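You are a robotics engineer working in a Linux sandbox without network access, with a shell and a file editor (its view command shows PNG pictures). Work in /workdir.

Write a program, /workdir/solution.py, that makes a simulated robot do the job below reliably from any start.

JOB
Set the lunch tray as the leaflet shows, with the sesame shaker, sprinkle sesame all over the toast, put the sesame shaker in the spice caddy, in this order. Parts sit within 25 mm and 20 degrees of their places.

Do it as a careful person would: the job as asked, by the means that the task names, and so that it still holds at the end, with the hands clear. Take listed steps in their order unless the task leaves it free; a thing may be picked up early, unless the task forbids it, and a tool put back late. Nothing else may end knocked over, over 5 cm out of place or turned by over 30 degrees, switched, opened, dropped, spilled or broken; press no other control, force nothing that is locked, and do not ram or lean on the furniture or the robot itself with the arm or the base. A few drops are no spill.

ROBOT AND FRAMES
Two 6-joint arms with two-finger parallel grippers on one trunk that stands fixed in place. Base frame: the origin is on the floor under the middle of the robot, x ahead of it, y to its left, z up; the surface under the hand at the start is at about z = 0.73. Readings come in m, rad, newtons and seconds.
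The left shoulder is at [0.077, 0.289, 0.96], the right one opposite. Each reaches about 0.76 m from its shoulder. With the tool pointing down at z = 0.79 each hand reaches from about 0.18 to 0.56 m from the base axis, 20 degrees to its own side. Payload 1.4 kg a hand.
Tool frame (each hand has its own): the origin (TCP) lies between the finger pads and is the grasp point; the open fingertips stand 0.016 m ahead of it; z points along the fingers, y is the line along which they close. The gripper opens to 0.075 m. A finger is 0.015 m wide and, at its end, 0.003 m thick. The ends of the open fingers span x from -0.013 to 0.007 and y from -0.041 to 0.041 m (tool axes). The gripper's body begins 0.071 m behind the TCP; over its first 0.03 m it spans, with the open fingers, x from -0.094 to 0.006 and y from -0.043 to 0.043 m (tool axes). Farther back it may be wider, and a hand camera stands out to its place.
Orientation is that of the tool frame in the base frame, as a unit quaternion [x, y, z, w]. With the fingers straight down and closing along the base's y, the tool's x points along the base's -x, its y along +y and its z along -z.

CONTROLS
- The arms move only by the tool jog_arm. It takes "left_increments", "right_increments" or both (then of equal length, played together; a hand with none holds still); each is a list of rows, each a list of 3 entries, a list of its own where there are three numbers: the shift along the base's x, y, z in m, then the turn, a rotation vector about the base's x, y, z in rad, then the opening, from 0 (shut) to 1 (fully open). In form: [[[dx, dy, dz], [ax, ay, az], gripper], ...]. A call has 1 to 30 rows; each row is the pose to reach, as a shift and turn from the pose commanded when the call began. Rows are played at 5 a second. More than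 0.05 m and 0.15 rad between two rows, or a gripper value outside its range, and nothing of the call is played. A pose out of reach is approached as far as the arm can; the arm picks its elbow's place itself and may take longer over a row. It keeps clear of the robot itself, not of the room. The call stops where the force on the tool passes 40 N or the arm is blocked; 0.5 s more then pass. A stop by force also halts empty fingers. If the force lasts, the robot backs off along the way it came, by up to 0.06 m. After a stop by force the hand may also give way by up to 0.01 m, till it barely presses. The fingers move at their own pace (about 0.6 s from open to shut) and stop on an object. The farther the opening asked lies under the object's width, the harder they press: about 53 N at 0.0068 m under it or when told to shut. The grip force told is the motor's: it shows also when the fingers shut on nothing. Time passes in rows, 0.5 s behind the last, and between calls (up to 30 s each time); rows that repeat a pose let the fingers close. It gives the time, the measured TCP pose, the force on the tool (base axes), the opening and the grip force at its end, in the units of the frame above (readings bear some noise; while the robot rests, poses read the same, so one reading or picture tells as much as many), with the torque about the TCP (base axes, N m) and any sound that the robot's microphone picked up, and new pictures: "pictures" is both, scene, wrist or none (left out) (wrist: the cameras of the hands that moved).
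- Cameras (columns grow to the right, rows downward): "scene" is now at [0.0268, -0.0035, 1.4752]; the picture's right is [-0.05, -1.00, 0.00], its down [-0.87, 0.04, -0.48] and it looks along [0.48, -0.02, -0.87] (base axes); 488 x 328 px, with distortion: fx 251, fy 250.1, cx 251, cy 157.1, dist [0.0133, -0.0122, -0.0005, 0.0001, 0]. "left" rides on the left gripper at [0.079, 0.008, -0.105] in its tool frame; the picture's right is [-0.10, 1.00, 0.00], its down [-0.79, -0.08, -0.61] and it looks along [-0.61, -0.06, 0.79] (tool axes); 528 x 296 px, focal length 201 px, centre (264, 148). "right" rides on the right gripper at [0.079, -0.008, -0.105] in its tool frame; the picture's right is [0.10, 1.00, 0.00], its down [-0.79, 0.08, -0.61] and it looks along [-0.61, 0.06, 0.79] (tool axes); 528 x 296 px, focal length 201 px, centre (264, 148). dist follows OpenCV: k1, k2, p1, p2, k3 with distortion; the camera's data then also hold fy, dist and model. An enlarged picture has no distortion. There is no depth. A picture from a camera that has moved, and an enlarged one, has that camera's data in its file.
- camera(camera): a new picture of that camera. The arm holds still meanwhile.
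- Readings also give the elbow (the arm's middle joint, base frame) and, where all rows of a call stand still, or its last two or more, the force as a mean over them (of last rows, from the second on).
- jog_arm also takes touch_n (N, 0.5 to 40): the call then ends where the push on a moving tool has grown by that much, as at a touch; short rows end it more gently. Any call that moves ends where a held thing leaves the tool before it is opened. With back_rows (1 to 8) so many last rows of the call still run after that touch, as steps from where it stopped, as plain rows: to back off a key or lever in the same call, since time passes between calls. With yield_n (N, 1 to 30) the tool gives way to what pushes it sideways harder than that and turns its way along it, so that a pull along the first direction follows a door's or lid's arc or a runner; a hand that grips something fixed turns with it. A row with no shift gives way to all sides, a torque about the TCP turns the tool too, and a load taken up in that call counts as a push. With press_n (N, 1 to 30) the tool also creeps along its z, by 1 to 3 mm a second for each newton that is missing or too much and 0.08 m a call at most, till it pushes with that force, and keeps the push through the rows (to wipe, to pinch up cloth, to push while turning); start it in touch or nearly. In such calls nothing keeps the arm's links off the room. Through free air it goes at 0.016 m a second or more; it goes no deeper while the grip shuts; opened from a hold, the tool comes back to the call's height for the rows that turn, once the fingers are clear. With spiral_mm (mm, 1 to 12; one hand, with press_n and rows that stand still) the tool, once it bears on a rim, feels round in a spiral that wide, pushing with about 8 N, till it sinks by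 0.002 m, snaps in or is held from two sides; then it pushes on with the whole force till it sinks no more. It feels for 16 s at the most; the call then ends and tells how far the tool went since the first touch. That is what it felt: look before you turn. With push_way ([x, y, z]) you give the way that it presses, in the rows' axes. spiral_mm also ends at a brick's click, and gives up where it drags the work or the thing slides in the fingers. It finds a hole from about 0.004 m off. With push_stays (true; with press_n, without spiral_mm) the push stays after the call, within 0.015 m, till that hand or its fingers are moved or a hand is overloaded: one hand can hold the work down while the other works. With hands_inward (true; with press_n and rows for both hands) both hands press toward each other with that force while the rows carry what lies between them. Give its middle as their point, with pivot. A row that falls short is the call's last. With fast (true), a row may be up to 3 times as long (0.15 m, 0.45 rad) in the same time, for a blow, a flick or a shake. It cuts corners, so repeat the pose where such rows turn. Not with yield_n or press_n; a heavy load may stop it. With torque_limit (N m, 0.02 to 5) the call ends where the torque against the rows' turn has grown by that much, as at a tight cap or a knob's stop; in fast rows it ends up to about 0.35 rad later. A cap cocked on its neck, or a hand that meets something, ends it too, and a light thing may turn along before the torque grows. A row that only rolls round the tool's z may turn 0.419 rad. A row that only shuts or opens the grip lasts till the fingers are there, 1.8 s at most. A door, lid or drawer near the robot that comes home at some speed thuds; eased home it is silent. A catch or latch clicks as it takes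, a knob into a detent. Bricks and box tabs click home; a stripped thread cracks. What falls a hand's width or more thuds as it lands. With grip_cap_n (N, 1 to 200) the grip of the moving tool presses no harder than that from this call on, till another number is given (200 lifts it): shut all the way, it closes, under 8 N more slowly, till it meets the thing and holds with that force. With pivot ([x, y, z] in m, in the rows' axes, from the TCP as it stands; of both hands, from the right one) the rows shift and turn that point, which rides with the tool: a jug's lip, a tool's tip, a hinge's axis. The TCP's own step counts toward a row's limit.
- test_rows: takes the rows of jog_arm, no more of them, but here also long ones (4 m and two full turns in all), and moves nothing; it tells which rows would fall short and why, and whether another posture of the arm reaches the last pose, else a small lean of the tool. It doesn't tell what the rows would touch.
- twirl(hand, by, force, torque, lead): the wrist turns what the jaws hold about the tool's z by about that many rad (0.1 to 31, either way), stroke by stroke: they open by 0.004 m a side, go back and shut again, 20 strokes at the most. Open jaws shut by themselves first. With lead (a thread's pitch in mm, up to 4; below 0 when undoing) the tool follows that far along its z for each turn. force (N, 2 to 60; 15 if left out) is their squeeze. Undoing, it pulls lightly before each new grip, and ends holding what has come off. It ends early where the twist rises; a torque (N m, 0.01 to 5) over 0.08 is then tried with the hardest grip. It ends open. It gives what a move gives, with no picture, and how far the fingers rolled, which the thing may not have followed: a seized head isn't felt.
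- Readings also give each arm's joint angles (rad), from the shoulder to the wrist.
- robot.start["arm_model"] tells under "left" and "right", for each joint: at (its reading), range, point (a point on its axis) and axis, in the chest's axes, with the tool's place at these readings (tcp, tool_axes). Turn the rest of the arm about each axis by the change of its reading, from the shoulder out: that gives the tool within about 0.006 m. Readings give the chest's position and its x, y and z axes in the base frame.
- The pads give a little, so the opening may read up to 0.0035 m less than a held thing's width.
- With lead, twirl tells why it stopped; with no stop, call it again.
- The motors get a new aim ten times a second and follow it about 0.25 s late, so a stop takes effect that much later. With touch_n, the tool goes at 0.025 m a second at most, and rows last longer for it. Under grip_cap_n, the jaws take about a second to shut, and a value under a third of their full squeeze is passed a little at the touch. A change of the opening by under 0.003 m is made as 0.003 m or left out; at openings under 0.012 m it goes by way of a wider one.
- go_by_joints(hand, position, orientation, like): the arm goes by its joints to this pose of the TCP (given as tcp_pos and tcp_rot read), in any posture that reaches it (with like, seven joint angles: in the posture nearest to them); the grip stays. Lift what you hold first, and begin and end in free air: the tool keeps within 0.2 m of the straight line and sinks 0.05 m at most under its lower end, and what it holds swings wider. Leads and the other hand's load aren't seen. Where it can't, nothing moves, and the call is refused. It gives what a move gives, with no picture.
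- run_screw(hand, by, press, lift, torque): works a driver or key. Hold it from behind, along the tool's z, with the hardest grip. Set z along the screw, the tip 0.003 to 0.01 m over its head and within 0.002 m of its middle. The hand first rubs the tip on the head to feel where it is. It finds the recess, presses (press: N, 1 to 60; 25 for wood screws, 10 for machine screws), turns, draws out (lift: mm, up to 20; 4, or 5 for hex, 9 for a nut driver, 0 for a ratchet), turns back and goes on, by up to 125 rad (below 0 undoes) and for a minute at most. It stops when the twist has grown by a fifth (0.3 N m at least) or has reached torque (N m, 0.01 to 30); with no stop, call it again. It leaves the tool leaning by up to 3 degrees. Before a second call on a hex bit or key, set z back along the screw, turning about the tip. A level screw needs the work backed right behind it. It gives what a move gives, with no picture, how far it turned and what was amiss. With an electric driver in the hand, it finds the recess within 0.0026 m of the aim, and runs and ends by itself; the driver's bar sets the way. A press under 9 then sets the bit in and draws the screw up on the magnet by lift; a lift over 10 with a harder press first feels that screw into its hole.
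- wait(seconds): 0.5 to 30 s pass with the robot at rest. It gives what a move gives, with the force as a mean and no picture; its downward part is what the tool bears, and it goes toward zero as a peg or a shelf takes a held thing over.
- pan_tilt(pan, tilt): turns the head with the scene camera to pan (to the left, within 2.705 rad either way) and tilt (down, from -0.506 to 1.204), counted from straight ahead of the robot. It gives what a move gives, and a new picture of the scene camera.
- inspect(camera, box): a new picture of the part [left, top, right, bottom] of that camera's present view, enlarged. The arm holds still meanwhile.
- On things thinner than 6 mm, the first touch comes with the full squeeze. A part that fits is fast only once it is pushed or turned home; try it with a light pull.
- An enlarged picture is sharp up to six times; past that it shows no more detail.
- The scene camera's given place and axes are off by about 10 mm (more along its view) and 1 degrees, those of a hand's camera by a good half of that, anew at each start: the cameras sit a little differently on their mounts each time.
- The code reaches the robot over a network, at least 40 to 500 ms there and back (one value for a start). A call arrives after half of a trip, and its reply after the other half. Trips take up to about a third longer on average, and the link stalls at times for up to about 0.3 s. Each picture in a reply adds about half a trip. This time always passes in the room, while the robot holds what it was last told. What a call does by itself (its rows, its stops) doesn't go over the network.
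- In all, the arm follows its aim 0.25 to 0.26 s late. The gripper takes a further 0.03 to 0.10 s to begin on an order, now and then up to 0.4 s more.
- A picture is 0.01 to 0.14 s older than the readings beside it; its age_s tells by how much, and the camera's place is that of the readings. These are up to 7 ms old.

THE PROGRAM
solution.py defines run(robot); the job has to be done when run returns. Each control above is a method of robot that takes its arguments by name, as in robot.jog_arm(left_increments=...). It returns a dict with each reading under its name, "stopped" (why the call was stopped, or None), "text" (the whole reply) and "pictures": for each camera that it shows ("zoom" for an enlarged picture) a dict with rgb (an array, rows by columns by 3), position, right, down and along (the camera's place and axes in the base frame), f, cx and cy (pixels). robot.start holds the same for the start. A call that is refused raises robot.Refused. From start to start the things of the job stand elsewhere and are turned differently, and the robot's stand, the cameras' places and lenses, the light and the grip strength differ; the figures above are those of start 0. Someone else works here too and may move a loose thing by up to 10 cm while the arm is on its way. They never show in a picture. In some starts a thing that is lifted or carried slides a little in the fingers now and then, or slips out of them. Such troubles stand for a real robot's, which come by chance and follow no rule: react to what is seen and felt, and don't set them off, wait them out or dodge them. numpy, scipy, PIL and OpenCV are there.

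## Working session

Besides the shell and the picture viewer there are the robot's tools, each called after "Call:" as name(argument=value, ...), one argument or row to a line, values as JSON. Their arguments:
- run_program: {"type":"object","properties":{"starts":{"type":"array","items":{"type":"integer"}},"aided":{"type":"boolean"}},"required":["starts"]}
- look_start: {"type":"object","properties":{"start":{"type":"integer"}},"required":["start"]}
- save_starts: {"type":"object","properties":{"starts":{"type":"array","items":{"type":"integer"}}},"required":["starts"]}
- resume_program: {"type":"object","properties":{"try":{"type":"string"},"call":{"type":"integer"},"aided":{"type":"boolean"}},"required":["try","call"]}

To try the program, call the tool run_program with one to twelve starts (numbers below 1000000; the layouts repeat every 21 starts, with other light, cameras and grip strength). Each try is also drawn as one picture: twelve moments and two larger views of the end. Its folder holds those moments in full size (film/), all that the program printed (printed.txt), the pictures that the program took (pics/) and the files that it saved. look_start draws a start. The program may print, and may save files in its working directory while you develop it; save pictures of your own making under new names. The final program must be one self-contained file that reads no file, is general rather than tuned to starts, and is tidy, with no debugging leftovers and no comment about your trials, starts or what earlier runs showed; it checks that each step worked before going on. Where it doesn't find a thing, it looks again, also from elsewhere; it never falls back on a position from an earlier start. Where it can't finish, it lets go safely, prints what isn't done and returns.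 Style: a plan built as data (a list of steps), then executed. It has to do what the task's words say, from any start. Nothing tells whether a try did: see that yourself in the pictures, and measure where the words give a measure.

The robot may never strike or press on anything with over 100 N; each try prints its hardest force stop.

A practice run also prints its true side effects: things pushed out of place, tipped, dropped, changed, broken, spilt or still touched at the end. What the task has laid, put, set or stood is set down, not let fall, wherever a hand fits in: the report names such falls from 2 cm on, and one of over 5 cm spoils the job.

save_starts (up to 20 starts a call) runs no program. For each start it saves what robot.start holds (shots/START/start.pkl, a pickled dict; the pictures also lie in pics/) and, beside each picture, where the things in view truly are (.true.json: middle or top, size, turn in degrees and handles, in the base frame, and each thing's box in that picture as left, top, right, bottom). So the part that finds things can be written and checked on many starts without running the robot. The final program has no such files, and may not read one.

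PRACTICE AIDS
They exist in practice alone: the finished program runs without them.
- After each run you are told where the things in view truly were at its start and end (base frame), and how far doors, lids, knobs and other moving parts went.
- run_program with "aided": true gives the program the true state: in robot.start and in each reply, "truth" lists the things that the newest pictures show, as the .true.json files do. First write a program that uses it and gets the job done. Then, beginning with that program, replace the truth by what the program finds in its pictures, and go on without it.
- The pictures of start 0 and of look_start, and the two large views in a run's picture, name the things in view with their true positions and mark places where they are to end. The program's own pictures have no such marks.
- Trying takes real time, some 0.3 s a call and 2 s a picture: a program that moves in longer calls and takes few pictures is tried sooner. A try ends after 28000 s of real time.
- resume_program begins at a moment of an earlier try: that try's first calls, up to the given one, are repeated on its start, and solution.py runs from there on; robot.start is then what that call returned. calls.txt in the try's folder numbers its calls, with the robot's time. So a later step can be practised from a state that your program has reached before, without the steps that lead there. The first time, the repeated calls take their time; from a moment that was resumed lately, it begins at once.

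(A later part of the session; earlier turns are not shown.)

View /tmp/a.png

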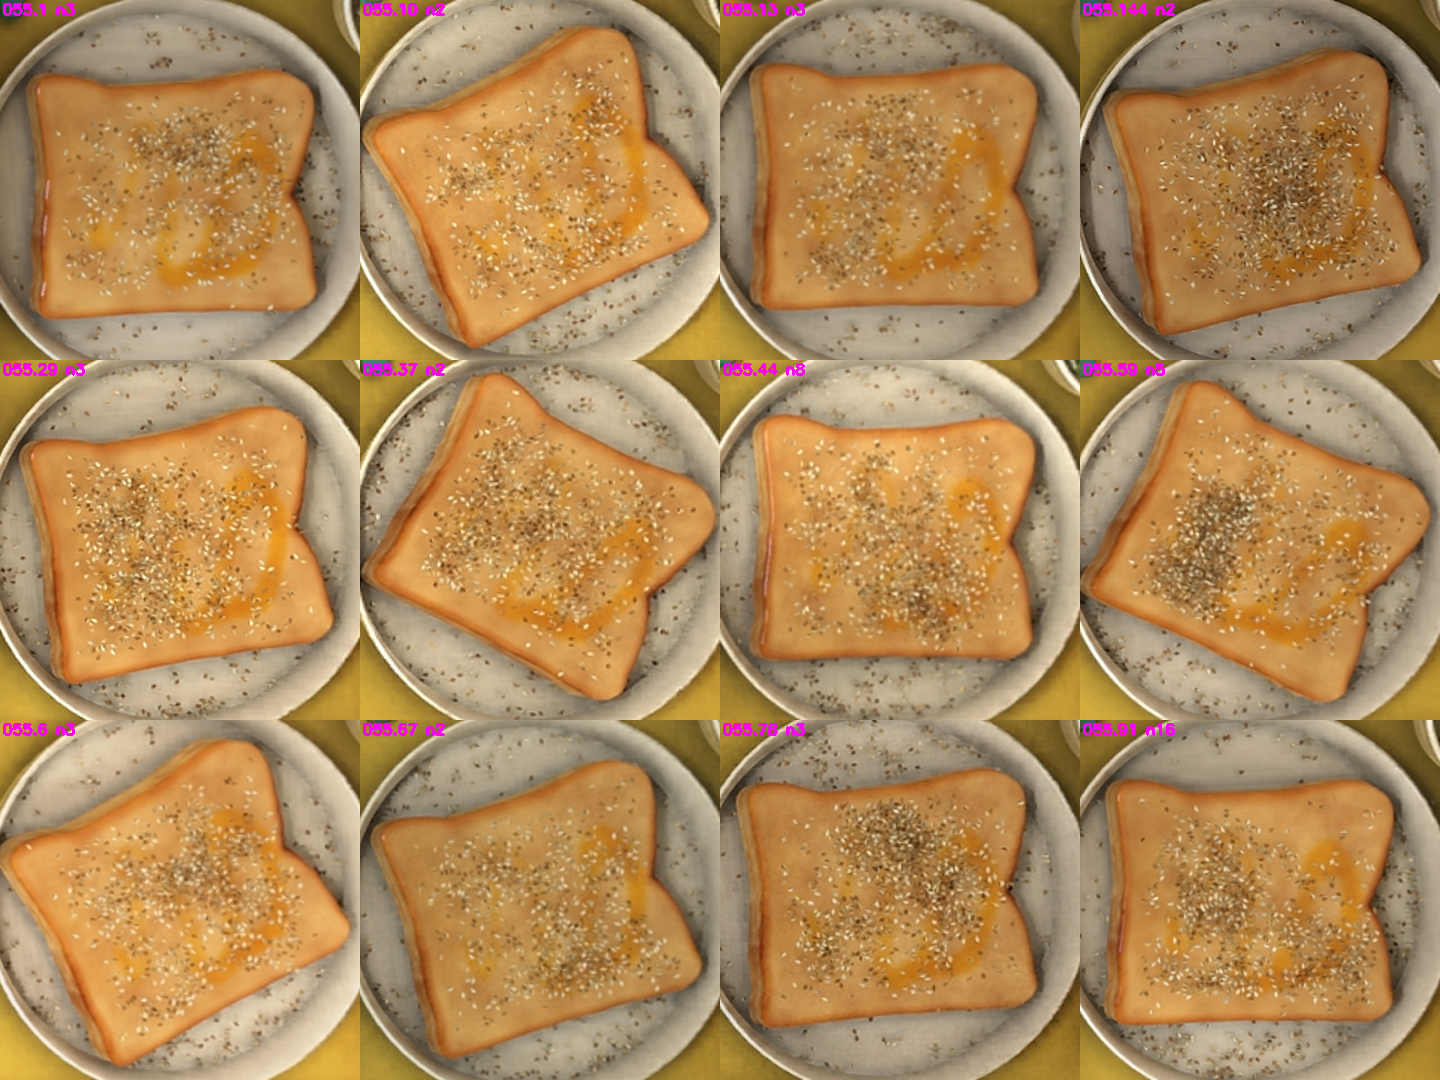

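```bash
cd /workdir; wc -l src/*; cat src/h_job.py
```

```text
   140 src/a_base.py
   232 src/b_things.py
   356 src/c_vision.py
    91 src/d_arm.py
   163 src/e_motion.py
   431 src/f_plan.py
   284 src/g_world.py
   488 src/h_job.py
  2185 total


# ---------------------------------------------------------------- handling things

def grasp(world, name, choice):
    """Comes down on a thing, looking on the way, and grips it."""
    arm, opening = choice.arm, HOLDS[name].opening

    def tool():
        return world.poses[name] @ choice.cock @ choice.grip

    def over():
        return standoff(name, world.poses[name], tool())

    stops = route(arm, arm.joints(over())[0], world.poses, opening)
    arm.opening = opening
    arm.follow(joint_line(*stops[:-1]))
    world.look(arm, name)
    arm.reach(over(), 0.03, 0.003)
    world.look(arm, name)
    arm.reach(over(), within=0.002)
    world.taken.add(name)
    arm.reach(tool())
    close_on(arm, name)


def take(world, name, choice):
    """Grips a thing, lifts it clear and brings it upright."""
    grasp(world, name, choice)
    arm, start, others = choice.arm, world.poses[name] @ choice.cock, without(world.poses, name)
    arm.held, arm.grip = name, inverse(start) @ arm.tool
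    rise = thing_rise(name, start[None], others)[0]
    hover(world, arm, lambda: shifted(start, max(rise, 0.012) * UP))
    if tilt_of(start) > ASKEW:
        level = righted(arm, name, arm.grip, world.poses[name], others)
        if level:
            arm.follow(level[1], 0.02)
            hover(world, arm, lambda: level[0])


def close_on(arm, name):
    """Grips a thing. The fingers land up to a millimetre off their aim, so a frail one is felt for, ever narrower."""
    hold = HOLDS[name]
    for opening in hold.width + np.linspace(0.0006, -0.0004, 40) if hold.frail else [0.0]:
        if hold.frail:
            arm.fingers(opening + 0.0035)
        arm.fingers(opening, hold.force)
        if arm.feels(name, 0.6) and not (hold.frail and arm.width > hold.width - 0.00025):
            return
        if arm.width < hold.width - 0.0009 and arm.squeeze < 0.2:
            break
    arm.fingers(hold.opening)
    raise Trouble(f"the fingers didn't close on the {name}")


def hover(world, arm, goal, anchor=None):
    """Brings the held thing to a pose nearby, and corrects that till the camera sees it there and level."""
    points = thing_points(arm.held)
    for _ in range(4):
        arm.reach(goal() @ arm.grip, 0.008, 0.002)
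        world.look(arm, anchor)
        if abs(apply(world.poses[arm.held], points) - apply(goal(), points)).max() < 0.004:
            return


def carry(world, arm, goal, tries=None):
    """Brings the held thing over a goal; returns the turn about its axis that suits there, or None if none does."""
    name, start = arm.held, upright(arm.tool @ inverse(arm.grip))
    others, spins = without(world.poses, name), spins_of(name)
    costs = grip_costs(arm, name, goal, release_pose(name, goal, spins @ arm.grip), release_width(name), others, 0.0)
    costs += [0.15 * abs(wrap(yaw_of(goal @ spin) - yaw_of(start))) for spin in spins]
    for k in np.argsort(costs)[:np.isfinite(costs).sum()][:tries]:
        if travel(world, arm, goal @ spins[k]):
            return spins[k]
    return None


def travel(world, arm, goal):
    """Carries the held thing upright to just over a pose, if there is a way."""
    start = upright(arm.tool @ inverse(arm.grip))
    start[2, 3] = min(start[2, 3] - 0.012, TABLE + 0.03)
    way = carry_route(arm, arm.held, arm.grip, start, goal, without(world.poses, arm.held))
    if way:
        arm.follow(joint_line(arm.q, way[1][0]), 0.01)
        arm.follow(way[1], HOLDS[arm.held].speed)
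        world.put(arm.held, arm.tool @ inverse(arm.grip))
    return bool(way)


def set_down(world, arm, goal, anchor=None):
    """Lowers the held thing from over its goal, looking on the way, and lets it go."""
    name = arm.held
    world.look(arm, anchor)
    height = world.poses[name][2, 3] - goal()[2, 3]
    for stop in (height, 0.02) if height > 0.04 else (height,):
        hover(world, arm, lambda: shifted(goal(), max(stop, 0.012) * UP), anchor)
    tool = release_pose(name, goal(), arm.grip)
    arm.reach(shifted(tool, 0.004 * UP), 0.008)
    arm.follow(joint_line(arm.q, arm.joints(shifted(tool, -0.0015 * UP))[0]), 0.004)
    let_go(world, arm, name, goal())


def let_go(world, arm, name, pose):
    arm.held = None
    arm.fingers(max(arm.width + 0.011, release_width(name)))
    world.put(name, pose)
    arm.follow(joint_line(arm.q, arm.joints(standoff(name, pose, arm.tool))[0]), 0.012)


def hold_aside(world, arm):
    """Brings the held thing over a free spot on the arm's own side; returns its pose there, or None if it can't."""
    spots = free_spots(arm.held, world.poses, world.top)
    spots = spots[np.argsort(np.linalg.norm(spots[:, :2] - [0.3, 0.45 * SIDE[arm.hand]], axis=1))]
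    for spot, turned in product(spread_out(spots, 40), (0.0, -0.6, 0.6)):
        pose = frame(spot, about(2, yaw_of(arm.tool @ inverse(arm.grip)) + turned))
        spin = carry(world, arm, pose, tries=4)
        if spin is not None:
            return pose @ spin
    return None


def set_aside(world, arm):
    """Sets the held thing down on a free spot; by touch if it hangs loosely or there is no way to such a spot."""
    pose = hold_aside(world, arm)
    if pose is not None and arm.feels(arm.held):
        set_down(world, arm, lambda: pose)
    else:
        lower_by_touch(world, arm)


def lower_by_touch(world, arm):
    """Lowers the held thing as it hangs till it bears on something, and lets it go; it has to be found anew."""
    name, others = arm.held, without(world.poses, arm.held)
    depth = 0.05 * (not arm.feels(name)) - thing_rise(name, (arm.tool @ inverse(arm.grip))[None], others, 0.0)[0]
    q = arm.joints(shifted(arm.tool, -np.outer(np.linspace(0, max(depth, 0), 25), UP)))[0]
    arm.play([arm.q, *q[np.logical_and.accumulate(hand_clearance(arm, q, arm.width, others) > 0.002)]], touch_n=10)
    let_go(world, arm, name, arm.tool @ inverse(arm.grip))
    world.forget(name)


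def fetch(world, name, goal, further=None):
    """The arm that holds a thing with a grip that suits its goal."""
    for _ in range(6):
        for arm in world.arms:
            if arm.held == name:
                return arm
        world.require(name)
        choice = choose_grip(world.arms, name, world.poses[name], goal(), world.poses, further)
        if choice is None:
            make_way(world, name, goal(), further)
        else:
            take(world, name, choice)
    raise Trouble(f"no grip for the {name}")


def make_way(world, name, goal, further):
    """Moves a thing to where a grip suits its goal, or else moves what leaves no room for the hand."""
    relay = choose_relay(world.arms, name, goal, world.poses, world.top, further) if name != "straw" else None
    if relay is not None:
        arm = fetch(world, name, lambda: relay)
        spin = carry(world, arm, relay)
        if spin is None:
            raise Trouble(f"no way to carry the {name}")
        set_down(world, arm, lambda: relay @ spin)
    else:
        other = in_the_way(world.arms, name, goal, world.poses)
        if other is None:
            raise Trouble(f"no grip for the {name}")
        set_aside(world, fetch(world, other, lambda: None))
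    world.survey()


def stand_up(world, name):
    """Takes a thing that lies, with the hand slanted over its top end, and turns it upright; returns the arm."""
    lying = FALLS[name].lying

    def slant(arm, grip):
        grip = inverse(lying) @ grip
        if name == "straw":
            return sight_cost(arm, grip)
        return 0.0 if apply(grip, BODY_CORNERS)[:, 2].min() > 0.006 and (grip @ arm.mount)[2, 3] > 0.036 else np.inf

    arm = fetch(world, fallen(name), lambda: None, slant)
    grip = max(inverse(lying) @ spins_of(fallen(name)) @ arm.grip, key=tilt_of)
    level = righted(arm, name, grip, arm.tool @ inverse(grip), without(world.poses, fallen(name)))
    if level is None:
        raise Trouble(f"no way to turn the {name} upright")
    world.forget(fallen(name))
    arm.held, arm.grip = name, grip
    arm.follow(level[1], 0.02)
    hover(world, arm, lambda: level[0])
    world.missing.discard(name)
    return arm


def bring(world, step, further=None):
    """Holds a step's thing over its place; returns the arm and that place's pose as a function."""
    def goal():
        return world.poses[step.anchor] @ frame(step.place)

    for _ in range(2):
        arm = fetch(world, step.thing, goal, further)
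        spin = carry(world, arm, goal())
        if spin is not None:
            return arm, lambda: goal() @ spin
        if step.thing != "straw":
            set_aside(world, arm)
            world.survey()
    raise Trouble(f"no way to carry the {step.thing}")


def set_thing(world, step):
    arm, goal = bring(world, step)
    set_down(world, arm, goal, step.anchor)


def stands(world, step):
    """Whether the latest pictures show a thing at its place."""
    if {step.thing, step.anchor} - (set(world.poses) - world.missing - set(world.held())):
        return False
    off = inverse(world.poses[step.anchor] @ frame(step.place)) @ world.poses[step.thing]
    period = SHAPES[step.thing].period
    return np.linalg.norm(off[:2, 3]) < 0.017 and (not period or abs(wrap(yaw_of(off), period)) < np.radians(13))


# ---------------------------------------------------------------- room at the tray's near edge

NEAREST_PLACE = 0.225


def lack_of_room(world, step):
    """How much farther from the robot a place on the tray has to lie for a hand to fit in there."""
    return NEAREST_PLACE - apply(inverse(world.poses["robot"]) @ world.poses["tray"], step.place)[0]


def has_room(world, step):
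    return "tray" in world.poses and lack_of_room(world, step) < 0.02


def slide_tray(world, step):
    """Pinches the tray's rim and drags it a little away from the robot."""
    tray, shift = world.poses["tray"], np.array([min(lack_of_room(world, step), 0.04), 0.0, 0.0])
    grips, costs = grips_for("tray")
    choices = [Choice(cost, arm, spin @ grip, frame()) for arm, spin in product(world.arms, spins_of("tray"))
               for grip, cost in zip(grips, costs + grip_costs(
                   arm, "tray", tray, tray @ spin @ grips, HOLDS["tray"].opening, without(world.poses, "tray")))]
    choice = min(choices, key=itemgetter(0))
    if not np.isfinite(choice.cost):
        raise Trouble("no grip for the tray")
    grasp(world, "tray", choice)
    try:
        choice.arm.reach(shifted(choice.arm.tool, shift), 0.005, 0.006)
    finally:
        let_go(world, choice.arm, "tray", shifted(world.poses["tray"], shift))


# ---------------------------------------------------------------- the straw

PECK_DEPTH, PECK_GAIN, PECK_RISE, TEST_DEPTH = 0.004, 0.0006, 0.012, 0.012


def straw_end(world, arm):
    """Where an enlarged picture shows the straw to end on the milk's top, from the hole: toward the camera, across.

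    Also returns those two directions, and the line of sight scaled to sink by 1.
    """
    view = world.hand_view(arm, arm.box_round(apply(world.poses["milk"], [0, 0, MILK_TOP]), 130))
    spreads = {"milk": looseness(0.003, 0.003, 0.003, 0.02)}
    poses, seen, _ = fit(view, {"milk": world.poses["milk"]}, spreads, reaches=(24, 16, 10, 6, 4, 3))
    hole = apply(poses["milk"], [0, 0, MILK_TOP])
    sight = hole - view.pose[:3, 3]
    toward = unit(-sight * [1, 1, 0])
    axes = np.array([toward, np.cross(UP, toward)])
    straw = cv2.morphologyEx(np.uint8(view.layer("rosy") > 0.5), cv2.MORPH_OPEN, np.ones((5, 5)))
    points = (view.on_level(np.argwhere(straw)[:, ::-1], hole[2]) - hole) @ axes.T
    points = points[np.linalg.norm(points, axis=1) < 0.024]
    if seen["milk"][0] < 0.3 or not len(points):
        raise Trouble("the straw and its hole aren't both seen")
    farthest = points[:, 0].max()
    return np.array([farthest, points[points[:, 0] > farthest - 0.004, 1].mean()]), axes, sight / -sight[2]


def enter_hole(world, arm):
    """Pecks at the milk's top, aiming anew from where the tip came down, till the straw is in the hole.

    A tip that only seems to be in slides up in the fingers when it is pushed, and then leaves the hole with the
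    hand's first step back. Returns how far the straw has slid in such tests.
    """
    tip = (arm.tool @ inverse(arm.grip))[:3, 3]
    end, axes, sight = straw_end(world, arm)
    shift = ([STRAW_RADIUS, 0] - end) @ axes + sight * (tip[2] - world.poses["milk"][2, 3] - MILK_TOP) - PECK_DEPTH * UP
    slid = 0.0
    while slid < 0.045:
        arm.creep(tip, (shift[2] + PECK_RISE) * UP, shift + PECK_RISE * UP, shift)
        end, axes, _ = straw_end(world, arm)
        shift, slid = 0.7 * ([STRAW_RADIUS, 0] - end) @ axes - PECK_GAIN * UP, slid + PECK_GAIN
        if np.all(abs(end - [0.0031, 0]) < [0.001, 0.0013]):
            back = 0.008 * UP + 0.005 * np.sign(end[1]) * axes[1]
            arm.creep(tip, -TEST_DEPTH * UP)
            arm.creep(tip, back[2] * UP, back)
            if np.all(abs(straw_end(world, arm)[0] - [0.0025, 0]) < 0.0022):
                return slid
            shift, slid = shift - back, slid + TEST_DEPTH
    raise Trouble("the straw doesn't find the hole")


def stick_in(world, step):
    """Brings the straw over its hole and into it, and slides it to the bottom."""
    arm, goal = bring(world, step, sight_cost)
    if world.look(arm, step.anchor)["straw"][0] < 0.3 and arm.squeeze < 0.4:
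        arm.held = None
        raise Slip("straw")
    hover(world, arm, lambda: shifted(goal(), (MILK_TOP - SEAT + 0.012) * UP), step.anchor)
    slid = enter_hole(world, arm)
    tool = goal() @ arm.grip
    room = apply(tool, finger_points(arm.width))[:, 2].min() - (world.poses["milk"][2, 3] + MILK_TOP + 0.008)
    arm.follow(joint_line(arm.q, arm.joints(shifted(tool, -min(slid, room) * UP))[0]), 0.006)
    let_go(world, arm, "straw", goal())


# ---------------------------------------------------------------- the sesame

ENOUGH_SEEDS, MOST_DOSES = 16, 14
TIP_PER_SEED = np.radians(1 / 35)  # seeds come out only down to a level, so the shaker is tipped ever farther
SETTLING = np.radians([-5.0, -2.6])  # a dose's first shakes bring the most, so they come at smaller tips


def sits_firmly(world, arm, grip, anchor=None):
    """Whether a new look shows the shaker in the fingers as it sat before."""
    share, _ = world.look(arm, anchor)["shaker"]
    moved = np.linalg.norm(gap(grip, arm.grip) * [1, 1, 1, 0.04, 0.04, 0.0])
    return share > 0.2 and moved < 0.005 and arm.feels("shaker", give=0.004)


def dose(world, arm, way, spots, tips):
    """Tips the shaker over the toast, shakes it once over each spot at that spot's tip, and sets it upright again."""
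    grip = arm.grip
    shakers = tipped(world.poses["toast"], TOAST_SPOTS[[spots[0], *spots]], [DRY_TIP, *tips], *way)
    shakers = cleared(arm, grip, shakers, world.poses)
    level = righted(arm, "shaker", grip, shakers[0], without(world.poses, "shaker"), upright(world.poses["shaker"]),
                    HOLDS["shaker"].slide)
    if not (level and travel(world, arm, shifted(level[0], -0.012 * UP))):
        raise Trouble("no way to carry the shaker to the toast")
    if not sits_firmly(world, arm, grip, "plate"):
        return
    world.doses += 1
    righting = level[1]
    try:
        arm.follow(joint_line(arm.q, *righting[::-1]), 0.03)
        for shaker in shakers[1:]:
            back, forth = arm.joints(np.array([shaker @ SHAKE, shaker]) @ arm.grip)[0]
            arm.follow(joint_line(arm.q, forth), 0.015)
            arm.play([back, forth], fast=True)
    finally:
        if arm.held:
            arm.follow(joint_line(arm.q, *righting[np.argmin(abs(righting - arm.q).sum(1)):]), 0.03)
    world.look(arm)


def count_seeds(world, arm):
    """Holds the shaker out of the way and counts the seeds round each of the toast's spots."""
    if hold_aside(world, arm) is None:
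        raise Trouble("the shaker can't be held clear of the toast")
    return world.seed_counts()


def sprinkle(world, step):
    """Doses the toast's barest spots till none is bare, or till the shaker has slid and needs a new grip."""
    def stowed():
        return world.poses["shaker"] if "caddy" in world.missing else world.poses["caddy"] @ frame(CADDY_FLOOR * UP)

    if world.doses >= MOST_DOSES:
        raise Trouble("the shaker gives too little sesame")
    arm = fetch(world, "shaker", stowed, lambda arm, grip: choose_pour(arm, grip, world.poses)[0])
    grip, flows = arm.grip, False
    counts = count_seeds(world, arm)
    tip, rate = LEAST_TIP + max(counts.sum(), 0) * TIP_PER_SEED, 1.2
    while counts.min() < ENOUGH_SEEDS and world.doses < MOST_DOSES and sits_firmly(world, arm, grip):
        spots = np.sort(np.argsort(np.maximum(counts, 2), kind="stable")[:min(np.sum(counts < ENOUGH_SEEDS), 5)])
        tips = tip + np.radians(rate) * np.arange(len(spots))
        way, most = farthest_pour(arm, world.poses, tips[-1])
        if most < tip - np.radians(2):
            break
        dose(world, arm, way, np.r_[np.resize(spots[::-1], 2), spots], np.minimum(np.r_[tip + SETTLING, tips], most))
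        before, counts = counts, count_seeds(world, arm)
        gain = np.sum(counts - before)
        if flows and gain < 4 * len(spots) - 6:
            break
        flows, tip = flows or gain > 50, tips[-1] + np.radians(rate)
        rate = np.interp(gain / len(spots), [25, 60], [1.2, 0.6])
    world.sprinkled = counts.min() >= ENOUGH_SEEDS * 0.6
    if not world.sprinkled:
        set_aside(world, arm)


def is_sprinkled(world, step):
    return world.sprinkled


# ---------------------------------------------------------------- the job

class Step(NamedTuple):
    """What is done with a thing, how the result is checked, and its place in the frame of an anchor."""
    act: Callable
    is_done: Callable
    thing: str
    anchor: str
    place: tuple = (0.0, 0.0, 0.0)


# The tray's x points to the leaflet's right, its y to the leaflet's top.
LEAFLET = [
    Step(set_thing, stands, "plate", "tray", (-0.072, -0.031, TRAY_FLOOR)),
    Step(set_thing, stands, "bowl", "tray", (0.106, -0.025, TRAY_FLOOR)),
    Step(set_thing, stands, "salad", "tray", (0.025, 0.082, TRAY_FLOOR)),
    Step(set_thing, stands, "milk", "tray", (0.135, 0.089, TRAY_FLOOR)),
    Step(stick_in, stands, "straw", "milk", (0.0, 0.0, SEAT)),
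    Step(set_thing, stands, "mandarin", "tray", (-0.134, 0.097, TRAY_FLOOR)),
    Step(set_thing, stands, "jelly", "tray", (-0.062, 0.099, TRAY_FLOOR)),
    Step(slide_tray, has_room, "tray", "robot", (0.086, -0.107, TRAY_FLOOR)),
    Step(set_thing, stands, "spoon", "tray", (0.086, -0.107, TRAY_FLOOR)),
]
# The leaflet is gone through twice: what had no room in its turn may have some once the rest is laid.
PLAN = 2 * LEAFLET + [
    Step(sprinkle, is_sprinkled, "shaker", "toast"),
    Step(set_thing, stands, "shaker", "caddy", (0.0, 0.0, CADDY_FLOOR)),
]
TRIES = 8
REGRIP_AT = (5, 2)  # with so many tries left, a thing that is still in the hand is taken anew


def work(world, step):
    """Does a step, after putting down what it doesn't need and setting its thing up if that has toppled."""
    for arm in world.arms:
        if arm.held not in (None, step.thing):
            set_aside(world, arm)
            world.survey()
    if fallen(step.thing) in world.poses:
        arm = stand_up(world, step.thing)
        if step.thing != "straw":
            set_aside(world, arm)
            world.survey()
    world.require(step.anchor)
    if not world.held():
        world.require(step.thing)
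    if not step.is_done(world, step):
        step.act(world, step)


def recover(world, arm, regrip):
    """Clears the view after a failed try; what the hand holds is kept, unless a new grip is called for."""
    if regrip or not arm.feels(arm.held) or hold_aside(world, arm) is None:
        set_aside(world, arm)


def attempt(action, world, *arguments):
    """Runs an action and tells whether it went through."""
    try:
        action(world, *arguments)
    except Exception as trouble:
        print(f"{type(trouble).__name__}: {trouble}")
        if isinstance(trouble, Slip):
            world.forget(*trouble.args)
        return False
    return True


def run(robot):
    """Does the first step whose result isn't seen, and looks again, till all are done or out of tries."""
    world, tries = World(robot), [TRIES] * len(PLAN)
    while True:
        attempt(World.survey, world)
        left = [k for k, step in enumerate(PLAN) if not step.is_done(world, step)]
        k = next((k for k in left if tries[k]), None)
        if k is None:
            break
        tries[k] -= 1
        if not attempt(work, world, PLAN[k]):
            for arm in world.arms:
                if arm.held:
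                    attempt(recover, world, arm, tries[k] in REGRIP_AT)
            if not world.held():
                world.missing.add(PLAN[k].thing)
    for arm in world.arms:
        if not arm.held or attempt(set_aside, world, arm):
            attempt(World.park, world, arm)
    for step in dict.fromkeys(PLAN[k] for k in left):
        print(f"Not done: {step.act.__name__} {step.thing}, {step.anchor}")
```

```bash
cd /workdir; cat tools/build.sh; ls; ls runs 2>/dev/null | tail -15
```

```text
#!/bin/bash
# usage: build.sh [extra dev file ...]  -> solution.py
cd /workdir; cat src/*.py "$@" > solution.py; python3 -m py_compile solution.py && wc -l solution.py
__pycache__
dev
pics
runs
shots
solution.py
src
src_v1
src_v2
src_v3
src_v4
src_v5
src_v6
src_v7
src_v8
src_v9
start0
tools
053_start6
053_start9
054_start1
055_start1
055_start10
055_start13
055_start144
055_start29
055_start37
055_start44
055_start59
055_start6
055_start67
055_start78
055_start91
```

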